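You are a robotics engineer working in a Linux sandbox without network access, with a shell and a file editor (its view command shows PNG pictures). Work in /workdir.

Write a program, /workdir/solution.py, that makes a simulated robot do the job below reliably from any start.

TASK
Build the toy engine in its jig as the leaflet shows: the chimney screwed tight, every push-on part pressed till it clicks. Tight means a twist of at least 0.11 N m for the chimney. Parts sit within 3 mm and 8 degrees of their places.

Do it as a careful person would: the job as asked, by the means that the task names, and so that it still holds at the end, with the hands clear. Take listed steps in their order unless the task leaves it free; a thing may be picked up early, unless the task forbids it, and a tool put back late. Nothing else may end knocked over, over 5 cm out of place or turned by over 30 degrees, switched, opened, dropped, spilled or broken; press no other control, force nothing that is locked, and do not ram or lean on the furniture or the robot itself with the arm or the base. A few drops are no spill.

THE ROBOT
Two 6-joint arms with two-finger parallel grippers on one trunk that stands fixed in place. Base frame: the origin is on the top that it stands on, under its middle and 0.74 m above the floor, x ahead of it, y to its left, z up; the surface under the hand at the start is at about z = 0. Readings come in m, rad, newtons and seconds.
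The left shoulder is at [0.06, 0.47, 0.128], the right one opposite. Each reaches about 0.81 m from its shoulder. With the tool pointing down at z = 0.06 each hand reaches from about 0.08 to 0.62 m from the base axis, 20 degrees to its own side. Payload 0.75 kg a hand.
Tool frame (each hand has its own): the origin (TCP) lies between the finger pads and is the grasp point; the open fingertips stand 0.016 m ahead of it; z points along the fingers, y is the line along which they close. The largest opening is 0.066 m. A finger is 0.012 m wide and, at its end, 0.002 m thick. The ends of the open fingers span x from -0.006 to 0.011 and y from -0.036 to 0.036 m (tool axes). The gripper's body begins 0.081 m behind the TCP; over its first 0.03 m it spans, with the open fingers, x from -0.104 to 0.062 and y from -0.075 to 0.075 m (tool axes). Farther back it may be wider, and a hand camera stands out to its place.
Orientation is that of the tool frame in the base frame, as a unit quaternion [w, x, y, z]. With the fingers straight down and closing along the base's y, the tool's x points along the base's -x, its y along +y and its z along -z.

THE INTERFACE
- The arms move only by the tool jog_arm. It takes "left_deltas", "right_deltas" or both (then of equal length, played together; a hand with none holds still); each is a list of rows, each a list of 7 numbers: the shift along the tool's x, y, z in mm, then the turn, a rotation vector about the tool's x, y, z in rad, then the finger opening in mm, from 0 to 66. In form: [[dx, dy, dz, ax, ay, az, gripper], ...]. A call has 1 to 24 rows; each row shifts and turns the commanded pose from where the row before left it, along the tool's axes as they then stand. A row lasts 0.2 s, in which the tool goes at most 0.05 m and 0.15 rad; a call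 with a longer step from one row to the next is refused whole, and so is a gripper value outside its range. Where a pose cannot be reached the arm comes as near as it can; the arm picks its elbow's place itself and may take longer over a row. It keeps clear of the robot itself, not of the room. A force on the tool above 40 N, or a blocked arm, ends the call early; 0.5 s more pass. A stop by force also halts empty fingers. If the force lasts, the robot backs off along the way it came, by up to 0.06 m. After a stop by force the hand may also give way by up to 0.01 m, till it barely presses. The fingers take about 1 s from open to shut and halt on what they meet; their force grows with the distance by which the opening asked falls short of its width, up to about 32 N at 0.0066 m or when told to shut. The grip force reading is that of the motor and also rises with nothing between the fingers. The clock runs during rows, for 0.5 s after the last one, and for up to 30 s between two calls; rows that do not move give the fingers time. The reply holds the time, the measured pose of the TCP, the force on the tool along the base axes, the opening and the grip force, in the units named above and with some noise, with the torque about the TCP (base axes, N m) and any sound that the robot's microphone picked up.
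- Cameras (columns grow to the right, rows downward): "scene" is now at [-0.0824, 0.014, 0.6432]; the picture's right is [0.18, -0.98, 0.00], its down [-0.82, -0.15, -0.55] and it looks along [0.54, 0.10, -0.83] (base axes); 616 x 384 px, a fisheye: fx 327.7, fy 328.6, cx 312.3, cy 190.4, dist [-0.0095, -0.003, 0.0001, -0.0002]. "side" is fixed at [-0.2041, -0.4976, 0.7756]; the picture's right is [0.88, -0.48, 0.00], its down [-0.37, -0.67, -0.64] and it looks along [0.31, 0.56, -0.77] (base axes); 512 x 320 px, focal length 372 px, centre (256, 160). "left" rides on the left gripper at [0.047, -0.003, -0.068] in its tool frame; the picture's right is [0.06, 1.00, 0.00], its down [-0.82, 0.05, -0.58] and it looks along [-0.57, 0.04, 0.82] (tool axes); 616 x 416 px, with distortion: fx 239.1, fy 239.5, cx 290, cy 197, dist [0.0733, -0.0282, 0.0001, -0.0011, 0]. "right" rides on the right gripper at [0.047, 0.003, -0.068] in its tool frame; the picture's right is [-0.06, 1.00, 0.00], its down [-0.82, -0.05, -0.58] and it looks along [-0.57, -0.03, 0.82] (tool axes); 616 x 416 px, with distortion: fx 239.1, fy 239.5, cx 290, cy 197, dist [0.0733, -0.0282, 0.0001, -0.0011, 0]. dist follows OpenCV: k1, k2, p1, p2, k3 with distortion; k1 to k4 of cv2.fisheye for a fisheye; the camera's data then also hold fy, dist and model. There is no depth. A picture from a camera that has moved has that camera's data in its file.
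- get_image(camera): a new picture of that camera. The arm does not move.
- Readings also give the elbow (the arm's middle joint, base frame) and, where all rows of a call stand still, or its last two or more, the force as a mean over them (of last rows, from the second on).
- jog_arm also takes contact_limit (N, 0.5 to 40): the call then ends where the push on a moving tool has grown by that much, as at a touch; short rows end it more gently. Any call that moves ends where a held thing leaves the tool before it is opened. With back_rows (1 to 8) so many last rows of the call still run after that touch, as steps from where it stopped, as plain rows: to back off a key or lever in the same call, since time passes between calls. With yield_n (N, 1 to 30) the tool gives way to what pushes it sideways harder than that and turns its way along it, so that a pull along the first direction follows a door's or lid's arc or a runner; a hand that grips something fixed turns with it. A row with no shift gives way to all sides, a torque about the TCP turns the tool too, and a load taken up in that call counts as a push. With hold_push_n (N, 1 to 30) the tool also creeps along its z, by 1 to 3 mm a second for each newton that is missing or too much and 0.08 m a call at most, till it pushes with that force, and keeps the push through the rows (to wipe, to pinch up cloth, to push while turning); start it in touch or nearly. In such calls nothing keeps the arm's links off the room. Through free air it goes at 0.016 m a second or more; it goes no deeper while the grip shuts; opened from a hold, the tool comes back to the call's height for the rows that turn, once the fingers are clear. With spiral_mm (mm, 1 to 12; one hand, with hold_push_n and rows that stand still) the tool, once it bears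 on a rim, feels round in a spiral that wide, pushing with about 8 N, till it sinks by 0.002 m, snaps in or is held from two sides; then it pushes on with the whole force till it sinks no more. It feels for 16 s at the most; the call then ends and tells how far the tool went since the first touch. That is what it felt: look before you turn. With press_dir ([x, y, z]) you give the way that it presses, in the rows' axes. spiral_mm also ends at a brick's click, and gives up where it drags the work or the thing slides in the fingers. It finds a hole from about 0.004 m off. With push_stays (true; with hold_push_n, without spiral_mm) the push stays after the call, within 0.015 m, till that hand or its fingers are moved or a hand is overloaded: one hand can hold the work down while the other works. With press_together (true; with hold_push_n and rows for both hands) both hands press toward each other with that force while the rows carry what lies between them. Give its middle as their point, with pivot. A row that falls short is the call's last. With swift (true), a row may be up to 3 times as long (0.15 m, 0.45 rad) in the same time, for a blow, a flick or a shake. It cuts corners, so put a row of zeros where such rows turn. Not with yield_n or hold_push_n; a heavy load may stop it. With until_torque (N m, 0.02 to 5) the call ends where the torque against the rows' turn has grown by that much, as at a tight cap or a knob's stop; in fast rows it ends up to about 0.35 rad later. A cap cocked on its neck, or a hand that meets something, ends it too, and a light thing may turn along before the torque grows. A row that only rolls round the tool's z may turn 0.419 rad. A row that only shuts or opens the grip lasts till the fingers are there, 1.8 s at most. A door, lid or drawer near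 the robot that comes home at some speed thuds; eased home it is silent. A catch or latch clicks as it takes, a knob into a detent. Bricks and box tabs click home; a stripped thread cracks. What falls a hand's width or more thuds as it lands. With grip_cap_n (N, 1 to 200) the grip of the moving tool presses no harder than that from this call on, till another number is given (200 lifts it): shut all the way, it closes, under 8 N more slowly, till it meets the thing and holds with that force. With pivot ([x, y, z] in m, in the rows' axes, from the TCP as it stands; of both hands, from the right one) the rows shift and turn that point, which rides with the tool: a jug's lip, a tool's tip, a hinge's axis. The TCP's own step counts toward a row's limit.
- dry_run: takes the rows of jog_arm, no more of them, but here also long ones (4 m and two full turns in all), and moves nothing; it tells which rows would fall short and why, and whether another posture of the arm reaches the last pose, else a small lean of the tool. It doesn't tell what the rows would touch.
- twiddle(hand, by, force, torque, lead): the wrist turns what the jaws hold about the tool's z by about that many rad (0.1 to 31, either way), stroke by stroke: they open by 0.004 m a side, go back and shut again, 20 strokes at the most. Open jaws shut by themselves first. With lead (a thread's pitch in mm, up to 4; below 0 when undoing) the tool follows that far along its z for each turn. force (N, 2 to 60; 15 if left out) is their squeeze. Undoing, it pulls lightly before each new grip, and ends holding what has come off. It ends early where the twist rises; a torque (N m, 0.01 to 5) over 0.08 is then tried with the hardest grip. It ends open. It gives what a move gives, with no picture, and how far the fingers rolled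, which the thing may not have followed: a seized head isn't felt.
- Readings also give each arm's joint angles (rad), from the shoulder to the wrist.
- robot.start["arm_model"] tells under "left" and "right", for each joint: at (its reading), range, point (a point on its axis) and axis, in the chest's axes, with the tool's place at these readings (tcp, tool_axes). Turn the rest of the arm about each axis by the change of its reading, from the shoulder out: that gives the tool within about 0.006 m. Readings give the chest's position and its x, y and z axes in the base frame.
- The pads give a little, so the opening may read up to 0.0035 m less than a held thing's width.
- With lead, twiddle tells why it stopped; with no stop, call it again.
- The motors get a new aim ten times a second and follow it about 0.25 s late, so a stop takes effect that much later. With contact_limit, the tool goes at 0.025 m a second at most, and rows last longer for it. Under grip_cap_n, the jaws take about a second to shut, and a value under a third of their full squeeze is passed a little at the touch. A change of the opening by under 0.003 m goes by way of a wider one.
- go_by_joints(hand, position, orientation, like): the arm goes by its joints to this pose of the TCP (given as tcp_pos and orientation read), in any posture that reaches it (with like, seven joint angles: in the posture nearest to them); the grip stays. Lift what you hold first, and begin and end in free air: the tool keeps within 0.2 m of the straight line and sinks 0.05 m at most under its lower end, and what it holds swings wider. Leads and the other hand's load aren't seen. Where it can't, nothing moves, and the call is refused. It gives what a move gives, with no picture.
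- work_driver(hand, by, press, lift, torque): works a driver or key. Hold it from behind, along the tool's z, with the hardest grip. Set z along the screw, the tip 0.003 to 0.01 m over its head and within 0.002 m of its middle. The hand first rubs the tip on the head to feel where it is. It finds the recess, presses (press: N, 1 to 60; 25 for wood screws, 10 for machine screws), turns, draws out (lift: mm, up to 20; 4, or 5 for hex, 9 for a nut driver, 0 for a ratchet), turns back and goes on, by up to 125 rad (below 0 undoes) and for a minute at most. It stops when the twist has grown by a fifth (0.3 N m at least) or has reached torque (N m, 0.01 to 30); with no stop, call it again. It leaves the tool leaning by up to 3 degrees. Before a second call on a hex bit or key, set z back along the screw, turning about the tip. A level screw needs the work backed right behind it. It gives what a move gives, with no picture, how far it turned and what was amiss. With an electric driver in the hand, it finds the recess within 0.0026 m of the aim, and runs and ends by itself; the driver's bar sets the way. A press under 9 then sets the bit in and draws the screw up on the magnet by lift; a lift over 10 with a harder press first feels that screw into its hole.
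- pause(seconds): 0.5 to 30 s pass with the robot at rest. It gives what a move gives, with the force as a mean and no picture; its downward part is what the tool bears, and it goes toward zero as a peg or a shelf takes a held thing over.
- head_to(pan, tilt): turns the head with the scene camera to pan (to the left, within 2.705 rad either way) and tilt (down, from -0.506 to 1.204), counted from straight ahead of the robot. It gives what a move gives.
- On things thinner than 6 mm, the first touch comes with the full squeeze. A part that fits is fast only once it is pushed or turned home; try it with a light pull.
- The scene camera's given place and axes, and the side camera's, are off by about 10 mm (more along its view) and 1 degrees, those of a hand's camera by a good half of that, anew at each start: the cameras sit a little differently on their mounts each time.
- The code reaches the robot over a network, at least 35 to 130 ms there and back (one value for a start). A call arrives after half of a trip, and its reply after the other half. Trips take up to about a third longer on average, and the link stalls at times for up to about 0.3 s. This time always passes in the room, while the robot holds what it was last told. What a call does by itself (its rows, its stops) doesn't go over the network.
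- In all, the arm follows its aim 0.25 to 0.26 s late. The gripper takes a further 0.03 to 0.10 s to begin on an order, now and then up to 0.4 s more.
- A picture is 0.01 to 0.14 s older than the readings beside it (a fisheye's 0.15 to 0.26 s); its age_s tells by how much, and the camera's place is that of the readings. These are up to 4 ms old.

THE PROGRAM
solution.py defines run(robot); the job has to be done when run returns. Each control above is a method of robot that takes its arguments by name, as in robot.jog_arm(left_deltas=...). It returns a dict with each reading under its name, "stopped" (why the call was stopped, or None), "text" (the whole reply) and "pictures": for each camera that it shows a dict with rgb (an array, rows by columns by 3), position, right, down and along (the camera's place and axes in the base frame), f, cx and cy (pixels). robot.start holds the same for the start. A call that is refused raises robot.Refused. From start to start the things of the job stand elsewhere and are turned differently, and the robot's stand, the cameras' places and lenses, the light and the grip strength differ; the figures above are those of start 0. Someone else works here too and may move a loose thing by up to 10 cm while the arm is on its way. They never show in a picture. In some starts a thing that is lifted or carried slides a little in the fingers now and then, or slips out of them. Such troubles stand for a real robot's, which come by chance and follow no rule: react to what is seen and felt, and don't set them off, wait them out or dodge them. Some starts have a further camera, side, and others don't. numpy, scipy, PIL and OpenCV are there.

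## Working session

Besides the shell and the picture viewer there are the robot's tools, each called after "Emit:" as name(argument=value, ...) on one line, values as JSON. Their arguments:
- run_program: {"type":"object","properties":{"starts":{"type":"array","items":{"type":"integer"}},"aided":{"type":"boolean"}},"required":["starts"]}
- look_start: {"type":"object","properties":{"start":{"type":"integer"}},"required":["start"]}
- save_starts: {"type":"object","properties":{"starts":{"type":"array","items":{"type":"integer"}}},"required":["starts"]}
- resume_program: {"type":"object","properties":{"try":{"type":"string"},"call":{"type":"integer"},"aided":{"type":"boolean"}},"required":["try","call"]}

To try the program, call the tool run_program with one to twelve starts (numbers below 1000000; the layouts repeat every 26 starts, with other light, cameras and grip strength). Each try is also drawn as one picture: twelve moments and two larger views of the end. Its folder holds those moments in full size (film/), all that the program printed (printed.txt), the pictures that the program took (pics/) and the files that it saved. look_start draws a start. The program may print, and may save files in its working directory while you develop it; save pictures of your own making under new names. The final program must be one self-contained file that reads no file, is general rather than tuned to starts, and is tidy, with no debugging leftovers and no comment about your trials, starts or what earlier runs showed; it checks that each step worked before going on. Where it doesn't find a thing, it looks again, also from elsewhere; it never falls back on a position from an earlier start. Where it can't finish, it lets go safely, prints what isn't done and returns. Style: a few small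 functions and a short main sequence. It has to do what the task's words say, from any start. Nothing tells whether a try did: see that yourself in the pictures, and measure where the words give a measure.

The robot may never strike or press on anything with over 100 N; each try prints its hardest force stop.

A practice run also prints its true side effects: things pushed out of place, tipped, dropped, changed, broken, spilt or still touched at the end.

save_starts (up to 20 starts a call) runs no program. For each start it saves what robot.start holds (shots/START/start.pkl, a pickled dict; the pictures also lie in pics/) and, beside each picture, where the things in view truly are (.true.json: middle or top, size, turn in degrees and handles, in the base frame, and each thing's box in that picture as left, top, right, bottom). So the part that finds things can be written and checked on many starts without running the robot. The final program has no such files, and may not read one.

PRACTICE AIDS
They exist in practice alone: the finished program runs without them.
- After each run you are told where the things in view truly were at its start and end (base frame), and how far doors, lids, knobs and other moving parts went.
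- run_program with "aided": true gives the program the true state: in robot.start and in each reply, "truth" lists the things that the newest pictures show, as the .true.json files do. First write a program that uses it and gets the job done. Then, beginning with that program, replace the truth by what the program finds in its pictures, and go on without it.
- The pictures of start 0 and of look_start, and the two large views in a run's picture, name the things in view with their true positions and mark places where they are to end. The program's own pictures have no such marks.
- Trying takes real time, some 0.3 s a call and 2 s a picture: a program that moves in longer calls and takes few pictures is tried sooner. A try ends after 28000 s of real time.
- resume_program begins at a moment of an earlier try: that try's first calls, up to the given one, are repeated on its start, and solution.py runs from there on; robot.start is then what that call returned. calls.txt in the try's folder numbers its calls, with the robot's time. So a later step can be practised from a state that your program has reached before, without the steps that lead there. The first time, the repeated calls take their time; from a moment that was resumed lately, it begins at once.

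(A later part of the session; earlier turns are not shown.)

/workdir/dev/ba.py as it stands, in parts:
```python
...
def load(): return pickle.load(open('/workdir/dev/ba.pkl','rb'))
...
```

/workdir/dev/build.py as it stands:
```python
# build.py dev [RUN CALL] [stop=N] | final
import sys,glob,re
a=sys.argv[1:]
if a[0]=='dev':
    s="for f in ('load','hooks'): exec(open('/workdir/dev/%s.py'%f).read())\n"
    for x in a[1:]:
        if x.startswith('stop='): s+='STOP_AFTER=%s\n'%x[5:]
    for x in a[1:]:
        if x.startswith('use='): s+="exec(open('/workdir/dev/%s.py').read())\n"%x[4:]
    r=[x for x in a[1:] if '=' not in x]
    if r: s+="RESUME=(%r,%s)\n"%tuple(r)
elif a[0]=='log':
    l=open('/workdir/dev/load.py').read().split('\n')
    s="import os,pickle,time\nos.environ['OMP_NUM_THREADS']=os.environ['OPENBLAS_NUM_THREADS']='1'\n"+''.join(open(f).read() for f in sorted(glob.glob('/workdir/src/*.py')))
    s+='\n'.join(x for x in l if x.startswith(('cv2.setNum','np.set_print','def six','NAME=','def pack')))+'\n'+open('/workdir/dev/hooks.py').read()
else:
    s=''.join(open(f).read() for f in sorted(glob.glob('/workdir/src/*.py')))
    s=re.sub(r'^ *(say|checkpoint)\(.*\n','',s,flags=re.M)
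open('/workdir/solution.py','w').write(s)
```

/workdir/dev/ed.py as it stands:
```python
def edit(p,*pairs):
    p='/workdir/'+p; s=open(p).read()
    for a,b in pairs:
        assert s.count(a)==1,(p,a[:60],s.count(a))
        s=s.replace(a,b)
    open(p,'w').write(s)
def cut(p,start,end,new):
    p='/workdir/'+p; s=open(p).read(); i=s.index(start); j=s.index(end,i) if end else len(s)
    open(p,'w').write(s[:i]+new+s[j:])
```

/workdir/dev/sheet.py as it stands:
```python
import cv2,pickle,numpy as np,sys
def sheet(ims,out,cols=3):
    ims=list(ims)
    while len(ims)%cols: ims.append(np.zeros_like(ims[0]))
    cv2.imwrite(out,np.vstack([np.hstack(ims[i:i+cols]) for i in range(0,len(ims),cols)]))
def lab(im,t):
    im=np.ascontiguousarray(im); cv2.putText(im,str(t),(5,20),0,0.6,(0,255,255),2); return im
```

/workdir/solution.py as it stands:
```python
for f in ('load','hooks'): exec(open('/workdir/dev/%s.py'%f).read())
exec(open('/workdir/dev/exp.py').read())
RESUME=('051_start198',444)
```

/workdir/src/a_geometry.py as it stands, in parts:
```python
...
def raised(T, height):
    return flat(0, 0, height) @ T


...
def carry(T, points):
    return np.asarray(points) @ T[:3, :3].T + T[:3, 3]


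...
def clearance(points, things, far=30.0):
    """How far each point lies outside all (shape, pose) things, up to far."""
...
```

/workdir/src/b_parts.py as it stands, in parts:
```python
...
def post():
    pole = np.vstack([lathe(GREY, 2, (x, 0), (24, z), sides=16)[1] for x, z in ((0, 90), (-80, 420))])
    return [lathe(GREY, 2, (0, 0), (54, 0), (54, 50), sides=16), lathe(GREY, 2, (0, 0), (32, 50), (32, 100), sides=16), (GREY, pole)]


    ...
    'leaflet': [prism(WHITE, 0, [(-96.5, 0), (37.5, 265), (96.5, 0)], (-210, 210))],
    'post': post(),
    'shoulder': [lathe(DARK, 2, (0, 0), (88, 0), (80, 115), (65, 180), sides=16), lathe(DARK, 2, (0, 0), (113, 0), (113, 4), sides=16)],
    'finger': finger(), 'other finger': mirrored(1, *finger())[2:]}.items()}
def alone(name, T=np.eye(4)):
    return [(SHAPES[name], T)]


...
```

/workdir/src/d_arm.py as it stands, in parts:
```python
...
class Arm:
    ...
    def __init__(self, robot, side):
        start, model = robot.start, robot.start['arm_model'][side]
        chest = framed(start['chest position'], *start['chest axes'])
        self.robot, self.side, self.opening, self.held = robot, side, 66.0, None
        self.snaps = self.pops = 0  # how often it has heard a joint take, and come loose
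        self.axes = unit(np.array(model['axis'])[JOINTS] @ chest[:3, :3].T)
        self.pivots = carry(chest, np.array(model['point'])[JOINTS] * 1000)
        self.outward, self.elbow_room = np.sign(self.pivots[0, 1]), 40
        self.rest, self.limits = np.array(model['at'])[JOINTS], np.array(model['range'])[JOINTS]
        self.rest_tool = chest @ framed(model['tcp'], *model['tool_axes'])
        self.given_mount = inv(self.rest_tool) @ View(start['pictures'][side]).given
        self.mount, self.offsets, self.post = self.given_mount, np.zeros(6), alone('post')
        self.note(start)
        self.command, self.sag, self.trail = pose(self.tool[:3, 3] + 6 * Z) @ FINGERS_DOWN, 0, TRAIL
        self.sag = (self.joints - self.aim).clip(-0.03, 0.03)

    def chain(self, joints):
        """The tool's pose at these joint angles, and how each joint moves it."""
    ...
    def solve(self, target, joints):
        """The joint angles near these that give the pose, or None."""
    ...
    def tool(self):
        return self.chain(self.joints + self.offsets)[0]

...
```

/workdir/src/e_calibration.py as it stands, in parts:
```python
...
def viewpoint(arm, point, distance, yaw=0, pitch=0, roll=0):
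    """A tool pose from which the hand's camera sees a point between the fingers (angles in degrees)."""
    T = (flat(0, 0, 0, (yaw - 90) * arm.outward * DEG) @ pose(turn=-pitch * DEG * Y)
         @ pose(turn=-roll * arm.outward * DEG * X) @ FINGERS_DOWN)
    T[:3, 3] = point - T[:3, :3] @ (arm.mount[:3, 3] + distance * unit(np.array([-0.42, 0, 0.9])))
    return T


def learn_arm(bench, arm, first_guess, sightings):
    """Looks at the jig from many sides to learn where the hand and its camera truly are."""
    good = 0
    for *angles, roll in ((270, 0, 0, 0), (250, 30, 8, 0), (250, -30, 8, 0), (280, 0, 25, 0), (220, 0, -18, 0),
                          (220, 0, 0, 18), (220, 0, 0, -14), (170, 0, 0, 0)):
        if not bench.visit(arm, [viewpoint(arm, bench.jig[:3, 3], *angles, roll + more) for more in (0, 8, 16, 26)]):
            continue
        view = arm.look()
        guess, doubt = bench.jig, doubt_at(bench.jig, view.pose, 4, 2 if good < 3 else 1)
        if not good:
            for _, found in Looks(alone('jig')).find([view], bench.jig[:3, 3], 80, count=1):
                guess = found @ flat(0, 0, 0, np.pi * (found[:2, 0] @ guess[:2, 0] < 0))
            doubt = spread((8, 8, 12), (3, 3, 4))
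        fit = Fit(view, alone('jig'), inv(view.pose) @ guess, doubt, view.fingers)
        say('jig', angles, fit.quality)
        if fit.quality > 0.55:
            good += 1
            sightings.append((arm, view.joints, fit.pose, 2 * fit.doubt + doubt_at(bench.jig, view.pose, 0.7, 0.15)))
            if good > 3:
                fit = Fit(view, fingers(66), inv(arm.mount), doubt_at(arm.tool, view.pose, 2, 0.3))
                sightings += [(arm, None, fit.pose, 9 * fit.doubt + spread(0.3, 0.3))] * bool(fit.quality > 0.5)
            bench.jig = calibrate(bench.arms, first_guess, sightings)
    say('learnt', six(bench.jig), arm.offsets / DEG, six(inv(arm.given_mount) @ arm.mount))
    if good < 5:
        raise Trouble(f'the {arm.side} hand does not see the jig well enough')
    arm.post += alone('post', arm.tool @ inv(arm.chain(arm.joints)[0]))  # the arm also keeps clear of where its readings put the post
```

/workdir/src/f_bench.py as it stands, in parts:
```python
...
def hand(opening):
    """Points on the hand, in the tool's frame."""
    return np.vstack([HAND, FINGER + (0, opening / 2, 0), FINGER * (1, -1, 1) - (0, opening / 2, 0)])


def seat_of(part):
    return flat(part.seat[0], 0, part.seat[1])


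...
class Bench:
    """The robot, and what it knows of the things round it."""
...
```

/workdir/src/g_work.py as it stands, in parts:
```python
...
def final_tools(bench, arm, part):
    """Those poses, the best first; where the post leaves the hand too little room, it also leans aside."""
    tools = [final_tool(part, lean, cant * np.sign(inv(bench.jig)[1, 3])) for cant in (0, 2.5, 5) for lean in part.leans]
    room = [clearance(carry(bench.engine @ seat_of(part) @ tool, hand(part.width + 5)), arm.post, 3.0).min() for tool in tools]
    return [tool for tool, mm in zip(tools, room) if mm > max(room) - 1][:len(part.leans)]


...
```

```bash
cd /workdir && cat > /tmp/t.py <<'E'
exec(open('/workdir/dev/load.py').read())
for run in ('051_start198/ck_444','048_start146/ck_*','049_start172/ck_*','049_start154/ck_*'):
    fs=sorted(glob.glob('/workdir/runs/%s.pkl'%run),key=os.path.getsize)
    st=pickle.load(open(fs[-1],'rb'))[1]
    b=Bench.__new__(Bench); b.jig=st['jig']; b.engine=raised(b.jig,BED); arms=[]
    for d in st['arms']:
        a=Arm.__new__(Arm); vars(a).update(d); arms.append(a)
        T=viewpoint(a,b.jig[:3,3],170); a.joints=a.solve(T,np.array([1.4,.3,1.6,0,1.2,0]))-a.offsets
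        a.post=alone('post')+alone('post',a.tool@inv(a.chain(a.joints)[0])); print(run,a.side,gap(a.tool,a.chain(a.joints)[0])[:3])
    for p in WORKS+BODY:
        a=sorted(arms,key=lambda arm:(arm.pivots[0]@b.jig[:3,0])*(1 if p in BODY else -1))[1]
        o=[]
        for t in final_tools(b,a,p):
            z=-t[:3,2]; o.append('lean %d cant %.1f room %.0f'%(round(np.arcsin(z[0])/DEG),np.arctan2(z[1],z[2])/DEG,clearance(carry(b.engine@seat_of(p)@t,hand(p.width+5)),a.post).min()))
        print('  ',p.name,'; '.join(o))
E
python /tmp/t.py
```

```text
051_start198/ck_444 left [ -7.69 -11.6   -0.55]
051_start198/ck_444 right [ 4.02 -4.13  1.17]
   chassis lean 20 cant -5.0 room 2; lean 28 cant -5.0 room 3
   geared wheelset lean 0 cant -5.0 room -5
   wheelset lean 0 cant -5.0 room -1
   wheelset lean 0 cant -0.0 room 16
   motor lean 0 cant -2.5 room 4; lean 0 cant -5.0 room 10
   weight lean 0 cant -0.0 room 30; lean -12 cant -0.0 room 28
   cell lean 10 cant -0.0 room 11; lean 18 cant -0.0 room 13; lean 0 cant -2.5 room 4
   footplate lean -8 cant -5.0 room -1
   boiler lean 0 cant -0.0 room 22; lean 10 cant -0.0 room 24
   chimney lean 0 cant -0.0 room 30
   dome lean 0 cant -0.0 room 9
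   headlamp lean 20 cant -0.0 room 30
   bunker lean -6 cant -0.0 room 11; lean -6 cant -2.5 room 14; lean 12 cant -5.0 room 6
   cab lean 6 cant -2.5 room 3; lean 6 cant -5.0 room 6
   roof lean 6 cant -0.0 room 3; lean 16 cant -0.0 room 3
048_start146/ck_* left [ -7.13 -11.47  -0.08]
048_start146/ck_* right [ 4.65 -4.07  0.74]
   chassis lean 28 cant -2.5 room 1; lean 20 cant -5.0 room 2; lean 28 cant -5.0 room 2
   geared wheelset lean 0 cant -5.0 room -6
   wheelset lean 0 cant -5.0 room -2
   wheelset lean 0 cant -0.0 room 15
   motor lean 0 cant -2.5 room 3; lean 0 cant -5.0 room 9
   weight lean 0 cant -0.0 room 30; lean -12 cant -0.0 room 28
   cell lean 10 cant -0.0 room 10; lean 18 cant -0.0 room 12; lean 0 cant -2.5 room 3
   footplate lean -8 cant -5.0 room -1
   boiler lean 0 cant -0.0 room 22; lean 10 cant -0.0 room 23
   chimney lean 0 cant -0.0 room 30
   dome lean 0 cant -0.0 room 9
   headlamp lean 20 cant -0.0 room 30
   bunker lean -6 cant -0.0 room 11; lean -6 cant -2.5 room 14; lean 12 cant -5.0 room 6
   cab lean 6 cant -2.5 room 2; lean 6 cant -5.0 room 6
   roof lean 6 cant -0.0 room 3; lean 16 cant -0.0 room 3
049_start172/ck_* left [ -7.06 -11.35   1.39]
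049_start172/ck_* right [ 5.33 -4.54  0.62]
   chassis lean 28 cant -2.5 room 1; lean 20 cant -5.0 room 1; lean 28 cant -5.0 room 2
   geared wheelset lean 0 cant -5.0 room -6
   wheelset lean 0 cant -5.0 room -2
   wheelset lean 0 cant -0.0 room 15
   motor lean 0 cant -2.5 room 3; lean 0 cant -5.0 room 8
   weight lean 0 cant -0.0 room 30; lean -12 cant -0.0 room 28
   cell lean 10 cant -0.0 room 10; lean 18 cant -0.0 room 12; lean 0 cant -2.5 room 3
   footplate lean -8 cant -5.0 room -1
   boiler lean 0 cant -0.0 room 24; lean 10 cant -0.0 room 24
   chimney lean 0 cant -0.0 room 30
   dome lean 0 cant -0.0 room 10
   headlamp lean 20 cant -0.0 room 30
   bunker lean -6 cant -0.0 room 11; lean -6 cant -2.5 room 13; lean 12 cant -5.0 room 7
   cab lean 6 cant -2.5 room 3; lean 16 cant -2.5 room 3
   roof lean 6 cant -0.0 room 3; lean 16 cant -0.0 room 3
049_start154/ck_* left [ 3.19 -0.78 -6.84]
049_start154/ck_* right [-0.5   7.3   1.27]
   chassis lean 0 cant -0.0 room 15; lean 10 cant -0.0 room 17; lean 20 cant -0.0 room 18; lean 28 cant -0.0 room 19; lean -10 cant -0.0 room 13
   geared wheelset lean 0 cant -0.0 room 11
   wheelset lean 0 cant -0.0 room 13
   wheelset lean 0 cant -0.0 room 28
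   motor lean 0 cant -0.0 room 25; lean 12 cant -0.0 room 18
   weight lean 0 cant -0.0 room 30; lean -12 cant -0.0 room 30
   cell lean 0 cant -0.0 room 26; lean 10 cant -0.0 room 28; lean 18 cant -0.0 room 30
   footplate lean 0 cant -0.0 room 17; lean 10 cant -0.0 room 18; lean 20 cant -0.0 room 18; lean -8 cant -0.0 room 16
   boiler lean 0 cant -0.0 room 30; lean 10 cant -0.0 room 30
   chimney lean 0 cant -0.0 room 30
   dome lean 0 cant -0.0 room 30
   headlamp lean 20 cant -0.0 room 30
   bunker lean 12 cant -0.0 room 26; lean 20 cant -0.0 room 25; lean -6 cant -0.0 room 29
   cab lean 6 cant -0.0 room 26; lean 16 cant -0.0 room 25
   roof lean 6 cant -0.0 room 30; lean 16 cant -0.0 room 30
```

```bash
cd /workdir && cat > /tmp/e.py <<'E'
exec(open('dev/ed.py').read())
edit('src/b_parts.py',("(32, 50), (32, 100)","(24, 50), (24, 90)"))
E
python /tmp/e.py; python /tmp/t.py | head -17
```

```text
051_start198/ck_444 left [ -7.69 -11.6   -0.55]
051_start198/ck_444 right [ 4.02 -4.13  1.17]
   chassis lean 20 cant -5.0 room 2; lean 28 cant -5.0 room 3
   geared wheelset lean 0 cant -2.5 room -5
   wheelset lean 0 cant -2.5 room -2
   wheelset lean 0 cant -0.0 room 16
   motor lean 0 cant -2.5 room 4; lean 0 cant -5.0 room 10
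   weight lean 0 cant -0.0 room 30; lean -12 cant -0.0 room 29
   cell lean 10 cant -0.0 room 11; lean 18 cant -0.0 room 13; lean 0 cant -2.5 room 4
   footplate lean 0 cant -5.0 room 1; lean 10 cant -5.0 room 1; lean 20 cant -5.0 room 1; lean -8 cant -5.0 room 0
   boiler lean 0 cant -0.0 room 24; lean 10 cant -0.0 room 24
   chimney lean 0 cant -0.0 room 30
   dome lean 0 cant -0.0 room 9
   headlamp lean 20 cant -0.0 room 30
   bunker lean -6 cant -0.0 room 13; lean -6 cant -2.5 room 14; lean 12 cant -5.0 room 6
   cab lean 6 cant -2.5 room 3; lean 16 cant -2.5 room 2
   roof lean 6 cant -0.0 room 3; lean 16 cant -0.0 room 3
```

```bash
cd /workdir && cat > /tmp/e.py <<'E'
exec(open('dev/ed.py').read())
edit('src/b_parts.py',("(24, 50), (24, 90)","(32, 50), (32, 100)"),("    'post': post(),\n","    'post': post(), 'pole': post()[-1:],\n"))
edit('src/d_arm.py',("self.post = self.given_mount, np.zeros(6), alone('post')","self.pole = self.given_mount, np.zeros(6), alone('pole')"))
edit('src/e_calibration.py',("arm.post += alone('post', ","arm.pole += alone('pole', "),("readings put the post","readings put the pole"))
edit('src/g_work.py',("arm.post, 3.0","arm.pole, 3.0"),("where the post leaves","where the head's pole leaves"))
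E
python /tmp/e.py; sed -i "s/a\.post/a.pole/g; s/alone('post'/alone('pole'/g" /tmp/t.py; python /tmp/t.py | head -17; python dev/build.py log; python -m py_compile solution.py
```

```text
051_start198/ck_444 left [ -7.69 -11.6   -0.55]
051_start198/ck_444 right [ 4.02 -4.13  1.17]
   chassis lean 10 cant -0.0 room 2; lean 20 cant -0.0 room 12; lean 28 cant -0.0 room 16; lean 10 cant -2.5 room 7; lean 20 cant -2.5 room 15
   geared wheelset lean 0 cant -5.0 room 5
   wheelset lean 0 cant -2.5 room 4
   wheelset lean 0 cant -0.0 room 30
   motor lean 0 cant -2.5 room 4; lean 0 cant -5.0 room 10
   weight lean 0 cant -0.0 room 30; lean -12 cant -0.0 room 30
   cell lean 10 cant -0.0 room 11; lean 18 cant -0.0 room 22; lean 0 cant -2.5 room 4
   footplate lean 20 cant -5.0 room 3
   boiler lean 0 cant -0.0 room 24; lean 10 cant -0.0 room 30
   chimney lean 0 cant -0.0 room 30
   dome lean 0 cant -0.0 room 9
   headlamp lean 20 cant -0.0 room 30
   bunker lean -6 cant -0.0 room 19; lean -6 cant -2.5 room 22; lean 12 cant -5.0 room 6
   cab lean 6 cant -2.5 room 3; lean 16 cant -2.5 room 2
   roof lean 6 cant -0.0 room 3; lean 16 cant -0.0 room 3
```

```bash
cd /workdir && sed -i 's/if mm > max(room) - 1\]/if mm > max(room) - 2.5]/' src/g_work.py && python /tmp/t.py | head -17 | cut -c1-150; python dev/build.py log; python -m py_compile solution.py
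```

```text
051_start198/ck_444 left [ -7.69 -11.6   -0.55]
051_start198/ck_444 right [ 4.02 -4.13  1.17]
   chassis lean 10 cant -0.0 room 2; lean 20 cant -0.0 room 12; lean 28 cant -0.0 room 16; lean 10 cant -2.5 room 7; lean 20 cant -2.5 room 15
   geared wheelset lean 0 cant -2.5 room 1
   wheelset lean 0 cant -2.5 room 4
   wheelset lean 0 cant -0.0 room 30
   motor lean 0 cant -2.5 room 4; lean 0 cant -5.0 room 10
   weight lean 0 cant -0.0 room 30; lean -12 cant -0.0 room 30
   cell lean 10 cant -0.0 room 11; lean 18 cant -0.0 room 22; lean 0 cant -2.5 room 4
   footplate lean 0 cant -5.0 room 1; lean 10 cant -5.0 room 1; lean 20 cant -5.0 room 3; lean -8 cant -5.0 room 1
   boiler lean 0 cant -0.0 room 24; lean 10 cant -0.0 room 30
   chimney lean 0 cant -0.0 room 30
   dome lean 0 cant -0.0 room 9
   headlamp lean 20 cant -0.0 room 30
   bunker lean -6 cant -0.0 room 19; lean 12 cant -2.5 room 1; lean -6 cant -2.5 room 22
   cab lean 6 cant -2.5 room 3; lean 16 cant -2.5 room 2
   roof lean 6 cant -0.0 room 3; lean 16 cant -0.0 room 3
```

Emit:
run_program(starts=[224,250,179,181,186,192])

```text
start 224: the program crashed; ended at 110 s after 86 calls; force stops 0; side effects: none; picture: runs/053_start224/film.png
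truly, at the start (base frame, m): engine chassis middle [0.189, -0.23, 0.012], turned 90.0 degrees; geared wheelset middle [0.11, -0.21, 0.026], turned 90.0 degrees; plain wheelset middle [0.11, -0.262, 0.026], turned 90.0 degrees; plain wheelset middle [0.11, -0.158, 0.026], turned 90.0 degrees; engine motor middle [-0.067, -0.086, 0.008], turned 87.0 degrees; ballast weight middle [0.052, -0.198, 0.011], turned 82.0 degrees; green boiler middle [0.158, 0.205, 0.025], turned 75.0 degrees; green cell middle [0.019, -0.328, 0.007], turned 106.0 degrees; red footplate middle [0.243, 0.156, 0.035], turned 86.0 degrees; chimney middle [0.081, 0.243, 0.015], turned 100.0 degrees; yellow dome middle [0.031, 0.176, 0.009], turned 66.0 degrees; headlamp middle [-0.104, 0.266, 0.009], turned 97.0 degrees; blue cab middle [0.23, 0.367, 0.022], turned 77.0 degrees; cab roof middle [-0.063, 0.159, 0.007], turned 65.0 degrees; coal bunker middle [-0.092, 0.324, 0.012], turned 74.0 degrees
truly, at the end (base frame, m): engine chassis middle [0.189, -0.23, 0.012], turned 90.0 degrees; geared wheelset middle [0.11, -0.21, 0.026], turned 90.0 degrees; plain wheelset middle [0.11, -0.262, 0.026], turned 90.0 degrees; plain wheelset middle [0.11, -0.158, 0.026], turned 90.0 degrees; engine motor middle [-0.067, -0.086, 0.008], turned 87.0 degrees; ballast weight middle [0.052, -0.198, 0.011], turned 82.0 degrees; green boiler middle [0.158, 0.205, 0.025], turned 75.0 degrees; green cell middle [0.019, -0.328, 0.007], turned 106.0 degrees; red footplate middle [0.243, 0.156, 0.035], turned 86.0 degrees; chimney middle [0.081, 0.243, 0.015], turned 100.0 degrees; yellow dome middle [0.031, 0.176, 0.009], turned 66.0 degrees; headlamp middle [-0.104, 0.266, 0.009], turned 97.0 degrees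; blue cab middle [0.23, 0.367, 0.022], turned 77.0 degrees; cab roof middle [-0.063, 0.159, 0.007], turned 65.0 degrees; coal bunker middle [-0.092, 0.324, 0.012], turned 74.0 degrees; label feeder middle [0.054, 0.77, 0.038], turned 90.0 degrees
Traceback (most recent call last):
  File "solution.py", line 1790, in run
    try: _run(robot)
         ~~~~^^^^^^^
  File "solution.py", line 1734, in run
    checkpoint(bench)
    ~~~~~~~~~~^^^^^^^
  File "solution.py", line 1779, in checkpoint
    pickle.dump((CALLS[0],st),open('ck_%d.pkl'%CALLS[0],'wb')); say('CHECKPOINT before',b.todo[0].name,'real %d cpu %d sim %d'%(time.time()-T0,time.process_time(),CLOCK[0])); dump()
    ~~~~~~~~~~~^^^^^^^^^^^^^^^^^^^^^^^^^^^^^^^^^^^^^^^^^^^^^^^
_pickle.PicklingError: Can't pickle <class '<run_path>.Shape'>: import of module '<run_path>' failed

start 250: the program crashed; ended at 121 s after 90 calls; force stops 0; side effects: none; picture: runs/053_start250/film.png
truly, at the start (base frame, m): engine chassis middle [0.189, -0.23, 0.012], turned 90.0 degrees; geared wheelset middle [0.11, -0.21, 0.026], turned 90.0 degrees; plain wheelset middle [0.11, -0.262, 0.026], turned 90.0 degrees; plain wheelset middle [0.11, -0.158, 0.026], turned 90.0 degrees; engine motor middle [-0.067, -0.086, 0.008], turned 87.0 degrees; ballast weight middle [0.052, -0.198, 0.011], turned 82.0 degrees; green boiler middle [0.158, 0.205, 0.025], turned 75.0 degrees; green cell middle [0.019, -0.328, 0.007], turned 106.0 degrees; red footplate middle [0.243, 0.156, 0.035], turned 86.0 degrees; chimney middle [0.081, 0.243, 0.015], turned 100.0 degrees; yellow dome middle [0.031, 0.176, 0.009], turned 66.0 degrees; headlamp middle [-0.104, 0.266, 0.009], turned 97.0 degrees; blue cab middle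 [0.23, 0.367, 0.022], turned 77.0 degrees; cab roof middle [-0.063, 0.159, 0.007], turned 65.0 degrees; coal bunker middle [-0.092, 0.324, 0.012], turned 74.0 degrees
truly, at the end (base frame, m): engine chassis middle [0.189, -0.23, 0.012], turned 90.0 degrees; geared wheelset middle [0.11, -0.21, 0.026], turned 90.0 degrees; plain wheelset middle [0.11, -0.262, 0.026], turned 90.0 degrees; plain wheelset middle [0.11, -0.158, 0.026], turned 90.0 degrees; engine motor middle [-0.067, -0.086, 0.008], turned 87.0 degrees; ballast weight middle [0.052, -0.198, 0.011], turned 82.0 degrees; green boiler middle [0.158, 0.205, 0.025], turned 75.0 degrees; green cell middle [0.019, -0.328, 0.007], turned 106.0 degrees; red footplate middle [0.243, 0.156, 0.035], turned 86.0 degrees; chimney middle [0.081, 0.243, 0.015], turned 100.0 degrees; yellow dome middle [0.031, 0.176, 0.009], turned 66.0 degrees; headlamp middle [-0.104, 0.266, 0.009], turned 97.0 degrees; blue cab middle [0.23, 0.367, 0.022], turned 77.0 degrees; cab roof middle [-0.063, 0.159, 0.007], turned 65.0 degrees; coal bunker middle [-0.092, 0.324, 0.012], turned 74.0 degrees; label feeder middle [0.054, 0.77, 0.038], turned 90.0 degrees
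Traceback (most recent call last):
  File "solution.py", line 1790, in run
    try: _run(robot)
         ~~~~^^^^^^^
  File "solution.py", line 1734, in run
    checkpoint(bench)
    ~~~~~~~~~~^^^^^^^
  File "solution.py", line 1779, in checkpoint
    pickle.dump((CALLS[0],st),open('ck_%d.pkl'%CALLS[0],'wb')); say('CHECKPOINT before',b.todo[0].name,'real %d cpu %d sim %d'%(time.time()-T0,time.process_time(),CLOCK[0])); dump()
    ~~~~~~~~~~~^^^^^^^^^^^^^^^^^^^^^^^^^^^^^^^^^^^^^^^^^^^^^^^
_pickle.PicklingError: Can't pickle <class '<run_path>.Shape'>: import of module '<run_path>' failed

start 179: the program crashed; ended at 89 s after 70 calls; force stops 0; side effects: none; picture: runs/053_start179/film.png
truly, at the start (base frame, m): engine chassis middle [0.003, 0.158, 0.012], turned -93.0 degrees; geared wheelset middle [0.14, 0.26, 0.026], turned -90.0 degrees; plain wheelset middle [0.14, 0.312, 0.026], turned -90.0 degrees; plain wheelset middle [0.14, 0.208, 0.026], turned -90.0 degrees; engine motor middle [0.227, 0.235, 0.008], turned -96.0 degrees; ballast weight middle [0.344, 0.17, 0.011], turned -62.0 degrees; green boiler middle [0.165, -0.194, 0.025], turned -75.0 degrees; green cell middle [0.296, 0.359, 0.007], turned -56.0 degrees; red footplate middle [0.046, -0.167, 0.035], turned -92.0 degrees; chimney middle [0.248, -0.127, 0.015], turned -71.0 degrees; yellow dome middle [0.291, -0.102, 0.009], turned -106.0 degrees; headlamp middle [0.201, -0.12, 0.009], turned -125.0 degrees; blue cab middle [0.18, -0.335, 0.022], turned -96.0 degrees; cab roof middle [0.301, -0.184, 0.007], turned -93.0 degrees; coal bunker middle [0.258, -0.305, 0.012], turned -105.0 degrees; engine leaflet middle [0.52, -0.046, 0.133], turned -90.0 degrees
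truly, at the end (base frame, m): engine chassis middle [0.003, 0.158, 0.012], turned -93.0 degrees; geared wheelset middle [0.14, 0.26, 0.026], turned -90.0 degrees; plain wheelset middle [0.14, 0.312, 0.026], turned -90.0 degrees; plain wheelset middle [0.14, 0.208, 0.026], turned -90.0 degrees; engine motor middle [0.227, 0.235, 0.008], turned -96.0 degrees; ballast weight middle [0.344, 0.17, 0.011], turned -62.0 degrees; green boiler middle [0.165, -0.194, 0.025], turned -75.0 degrees; green cell middle [0.296, 0.359, 0.007], turned -56.0 degrees; red footplate middle [0.046, -0.167, 0.035], turned -92.0 degrees; chimney middle [0.248, -0.127, 0.015], turned -71.0 degrees; yellow dome middle [0.291, -0.102, 0.009], turned -106.0 degrees; headlamp middle [0.201, -0.12, 0.009], turned -125.0 degrees; blue cab middle [0.18, -0.335, 0.022], turned -96.0 degrees; cab roof middle [0.301, -0.184, 0.007], turned -93.0 degrees; coal bunker middle [0.258, -0.305, 0.012], turned -105.0 degrees; small parts carton middle [0.545, 0.48, 0.065], turned -84.0 degrees
Traceback (most recent call last):
  File "solution.py", line 1790, in run
    try: _run(robot)
         ~~~~^^^^^^^
  File "solution.py", line 1734, in run
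    checkpoint(bench)
    ~~~~~~~~~~^^^^^^^
  File "solution.py", line 1779, in checkpoint
    pickle.dump((CALLS[0],st),open('ck_%d.pkl'%CALLS[0],'wb')); say('CHECKPOINT before',b.todo[0].name,'real %d cpu %d sim %d'%(time.time()-T0,time.process_time(),CLOCK[0])); dump()
    ~~~~~~~~~~~^^^^^^^^^^^^^^^^^^^^^^^^^^^^^^^^^^^^^^^^^^^^^^^
_pickle.PicklingError: Can't pickle <class '<run_path>.Shape'>: import of module '<run_path>' failed

start 181: the program crashed; ended at 84 s after 67 calls; force stops 0; side effects: none; picture: runs/053_start181/film.png
truly, at the start (base frame, m): engine chassis middle [0.02, 0.203, 0.012], turned -98.0 degrees; geared wheelset middle [0.14, 0.26, 0.026], turned -90.0 degrees; plain wheelset middle [0.14, 0.312, 0.026], turned -90.0 degrees; plain wheelset middle [0.14, 0.208, 0.026], turned -90.0 degrees; engine motor middle [0.209, 0.234, 0.008], turned -98.0 degrees; ballast weight middle [0.289, 0.129, 0.011], turned -82.0 degrees; green boiler middle [0.168, -0.174, 0.025], turned -94.0 degrees; green cell middle [0.281, 0.36, 0.007], turned -79.0 degrees; red footplate middle [0.031, -0.234, 0.035], turned -83.0 degrees; chimney middle [0.116, -0.186, 0.015], turned -111.0 degrees; yellow dome middle [0.251, -0.166, 0.009], turned -114.0 degrees; headlamp middle [0.235, -0.129, 0.009], turned -94.0 degrees; blue cab middle [0.169, -0.331, 0.022], turned -67.0 degrees; cab roof middle [0.33, -0.164, 0.007], turned -60.0 degrees; coal bunker middle [0.264, -0.31, 0.012], turned -75.0 degrees; engine leaflet middle [0.455, 0.104, 0.133], turned -92.0 degrees
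truly, at the end (base frame, m): engine chassis middle [0.02, 0.203, 0.012], turned -98.0 degrees; geared wheelset middle [0.14, 0.26, 0.026], turned -90.0 degrees; plain wheelset middle [0.14, 0.312, 0.026], turned -90.0 degrees; plain wheelset middle [0.14, 0.208, 0.026], turned -90.0 degrees; engine motor middle [0.209, 0.234, 0.008], turned -98.0 degrees; ballast weight middle [0.289, 0.129, 0.011], turned -82.0 degrees; green boiler middle [0.168, -0.174, 0.025], turned -94.0 degrees; green cell middle [0.281, 0.36, 0.007], turned -79.0 degrees; red footplate middle [0.031, -0.234, 0.035], turned -83.0 degrees; chimney middle [0.116, -0.186, 0.015], turned -111.0 degrees; yellow dome middle [0.251, -0.166, 0.009], turned -114.0 degrees; headlamp middle [0.235, -0.129, 0.009], turned -94.0 degrees; blue cab middle [0.169, -0.331, 0.022], turned -67.0 degrees; cab roof middle [0.33, -0.164, 0.007], turned -60.0 degrees; coal bunker middle [0.264, -0.31, 0.012], turned -75.0 degrees; small parts carton middle [0.545, 0.48, 0.065], turned -84.0 degrees
Traceback (most recent call last):
  File "solution.py", line 1790, in run
    try: _run(robot)
         ~~~~^^^^^^^
  File "solution.py", line 1734, in run
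    checkpoint(bench)
    ~~~~~~~~~~^^^^^^^
  File "solution.py", line 1779, in checkpoint
    pickle.dump((CALLS[0],st),open('ck_%d.pkl'%CALLS[0],'wb')); say('CHECKPOINT before',b.todo[0].name,'real %d cpu %d sim %d'%(time.time()-T0,time.process_time(),CLOCK[0])); dump()
    ~~~~~~~~~~~^^^^^^^^^^^^^^^^^^^^^^^^^^^^^^^^^^^^^^^^^^^^^^^
_pickle.PicklingError: Can't pickle <class '<run_path>.Shape'>: import of module '<run_path>' failed

start 186: the program crashed; ended at 87 s after 70 calls; force stops 0; side effects: none; picture: runs/053_start186/film.png
truly, at the start (base frame, m): engine chassis middle [0.06, 0.299, 0.012], turned -100.0 degrees; geared wheelset middle [0.14, 0.26, 0.026], turned -90.0 degrees; plain wheelset middle [0.14, 0.312, 0.026], turned -90.0 degrees; plain wheelset middle [0.14, 0.208, 0.026], turned -90.0 degrees; engine motor middle [0.283, 0.098, 0.008], turned -88.0 degrees; ballast weight middle [0.331, 0.239, 0.011], turned -84.0 degrees; green boiler middle [0.16, -0.206, 0.025], turned -100.0 degrees; green cell middle [0.294, 0.318, 0.007], turned -119.0 degrees; red footplate middle [0.015, -0.203, 0.035], turned -83.0 degrees; chimney middle [0.346, -0.08, 0.015], turned -80.0 degrees; yellow dome middle [0.226, -0.175, 0.009], turned -89.0 degrees; headlamp middle [0.111, -0.165, 0.009], turned -95.0 degrees; blue cab middle [0.14, -0.348, 0.022], turned -113.0 degrees; cab roof middle [0.294, -0.143, 0.007], turned -86.0 degrees; coal bunker middle [0.285, -0.307, 0.012], turned -107.0 degrees; engine leaflet middle [0.498, -0.112, 0.133], turned -98.0 degrees
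truly, at the end (base frame, m): engine chassis middle [0.06, 0.299, 0.012], turned -100.0 degrees; geared wheelset middle [0.14, 0.26, 0.026], turned -90.0 degrees; plain wheelset middle [0.14, 0.312, 0.026], turned -90.0 degrees; plain wheelset middle [0.14, 0.208, 0.026], turned -90.0 degrees; engine motor middle [0.283, 0.098, 0.008], turned -88.0 degrees; ballast weight middle [0.331, 0.239, 0.011], turned -84.0 degrees; green boiler middle [0.16, -0.206, 0.025], turned -100.0 degrees; green cell middle [0.294, 0.318, 0.007], turned -119.0 degrees; red footplate middle [0.015, -0.203, 0.035], turned -83.0 degrees; chimney middle [0.346, -0.08, 0.015], turned -80.0 degrees; yellow dome middle [0.226, -0.175, 0.009], turned -89.0 degrees; headlamp middle [0.111, -0.165, 0.009], turned -95.0 degrees; blue cab middle [0.14, -0.348, 0.022], turned -113.0 degrees; cab roof middle [0.294, -0.143, 0.007], turned -86.0 degrees; coal bunker middle [0.285, -0.307, 0.012], turned -107.0 degrees; small parts carton middle [0.545, 0.48, 0.065], turned -84.0 degrees
Traceback (most recent call last):
  File "solution.py", line 1790, in run
    try: _run(robot)
         ~~~~^^^^^^^
  File "solution.py", line 1734, in run
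    checkpoint(bench)
    ~~~~~~~~~~^^^^^^^
  File "solution.py", line 1779, in checkpoint
    pickle.dump((CALLS[0],st),open('ck_%d.pkl'%CALLS[0],'wb')); say('CHECKPOINT before',b.todo[0].name,'real %d cpu %d sim %d'%(time.time()-T0,time.process_time(),CLOCK[0])); dump()
    ~~~~~~~~~~~^^^^^^^^^^^^^^^^^^^^^^^^^^^^^^^^^^^^^^^^^^^^^^^
_pickle.PicklingError: Can't pickle <class '<run_path>.Shape'>: import of module '<run_path>' failed

start 192: the program crashed; ended at 91 s after 70 calls; force stops 0; side effects: none; picture: runs/053_start192/film.png
truly, at the start (base frame, m): engine chassis middle [0.047, 0.294, 0.012], turned -82.0 degrees; geared wheelset middle [0.14, 0.26, 0.026], turned -90.0 degrees; plain wheelset middle [0.14, 0.312, 0.026], turned -90.0 degrees; plain wheelset middle [0.14, 0.208, 0.026], turned -90.0 degrees; engine motor middle [0.273, 0.142, 0.008], turned -88.0 degrees; ballast weight middle [0.2, 0.229, 0.011], turned -86.0 degrees; green boiler middle [0.078, -0.092, 0.025], turned -84.0 degrees; green cell middle [0.174, 0.382, 0.007], turned -69.0 degrees; red footplate middle [0.048, -0.258, 0.035], turned -98.0 degrees; chimney middle [0.259, -0.061, 0.015], turned -75.0 degrees; yellow dome middle [0.239, -0.143, 0.009], turned -98.0 degrees; headlamp middle [0.227, -0.226, 0.009], turned -118.0 degrees; blue cab middle [0.195, -0.326, 0.022], turned -115.0 degrees; cab roof middle [0.339, -0.187, 0.007], turned -94.0 degrees; coal bunker middle [0.158, -0.139, 0.012], turned -109.0 degrees; engine leaflet middle [0.453, 0.097, 0.133], turned -74.0 degrees
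truly, at the end (base frame, m): engine chassis middle [0.047, 0.294, 0.012], turned -82.0 degrees; geared wheelset middle [0.14, 0.26, 0.026], turned -90.0 degrees; plain wheelset middle [0.14, 0.312, 0.026], turned -90.0 degrees; plain wheelset middle [0.14, 0.208, 0.026], turned -90.0 degrees; engine motor middle [0.273, 0.142, 0.008], turned -88.0 degrees; ballast weight middle [0.2, 0.229, 0.011], turned -86.0 degrees; green boiler middle [0.078, -0.092, 0.025], turned -84.0 degrees; green cell middle [0.174, 0.382, 0.007], turned -69.0 degrees; red footplate middle [0.048, -0.258, 0.035], turned -98.0 degrees; chimney middle [0.259, -0.061, 0.015], turned -75.0 degrees; yellow dome middle [0.239, -0.143, 0.009], turned -98.0 degrees; headlamp middle [0.227, -0.226, 0.009], turned -118.0 degrees; blue cab middle [0.195, -0.326, 0.022], turned -115.0 degrees; cab roof middle [0.339, -0.187, 0.007], turned -94.0 degrees; coal bunker middle [0.158, -0.139, 0.012], turned -109.0 degrees; small parts carton middle [0.545, 0.48, 0.065], turned -84.0 degrees
Traceback (most recent call last):
  File "solution.py", line 1790, in run
    try: _run(robot)
         ~~~~^^^^^^^
  File "solution.py", line 1734, in run
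    checkpoint(bench)
    ~~~~~~~~~~^^^^^^^
  File "solution.py", line 1779, in checkpoint
    pickle.dump((CALLS[0],st),open('ck_%d.pkl'%CALLS[0],'wb')); say('CHECKPOINT before',b.todo[0].name,'real %d cpu %d sim %d'%(time.time()-T0,time.process_time(),CLOCK[0])); dump()
    ~~~~~~~~~~~^^^^^^^^^^^^^^^^^^^^^^^^^^^^^^^^^^^^^^^^^^^^^^^
_pickle.PicklingError: Can't pickle <class '<run_path>.Shape'>: import of module '<run_path>' failed
```

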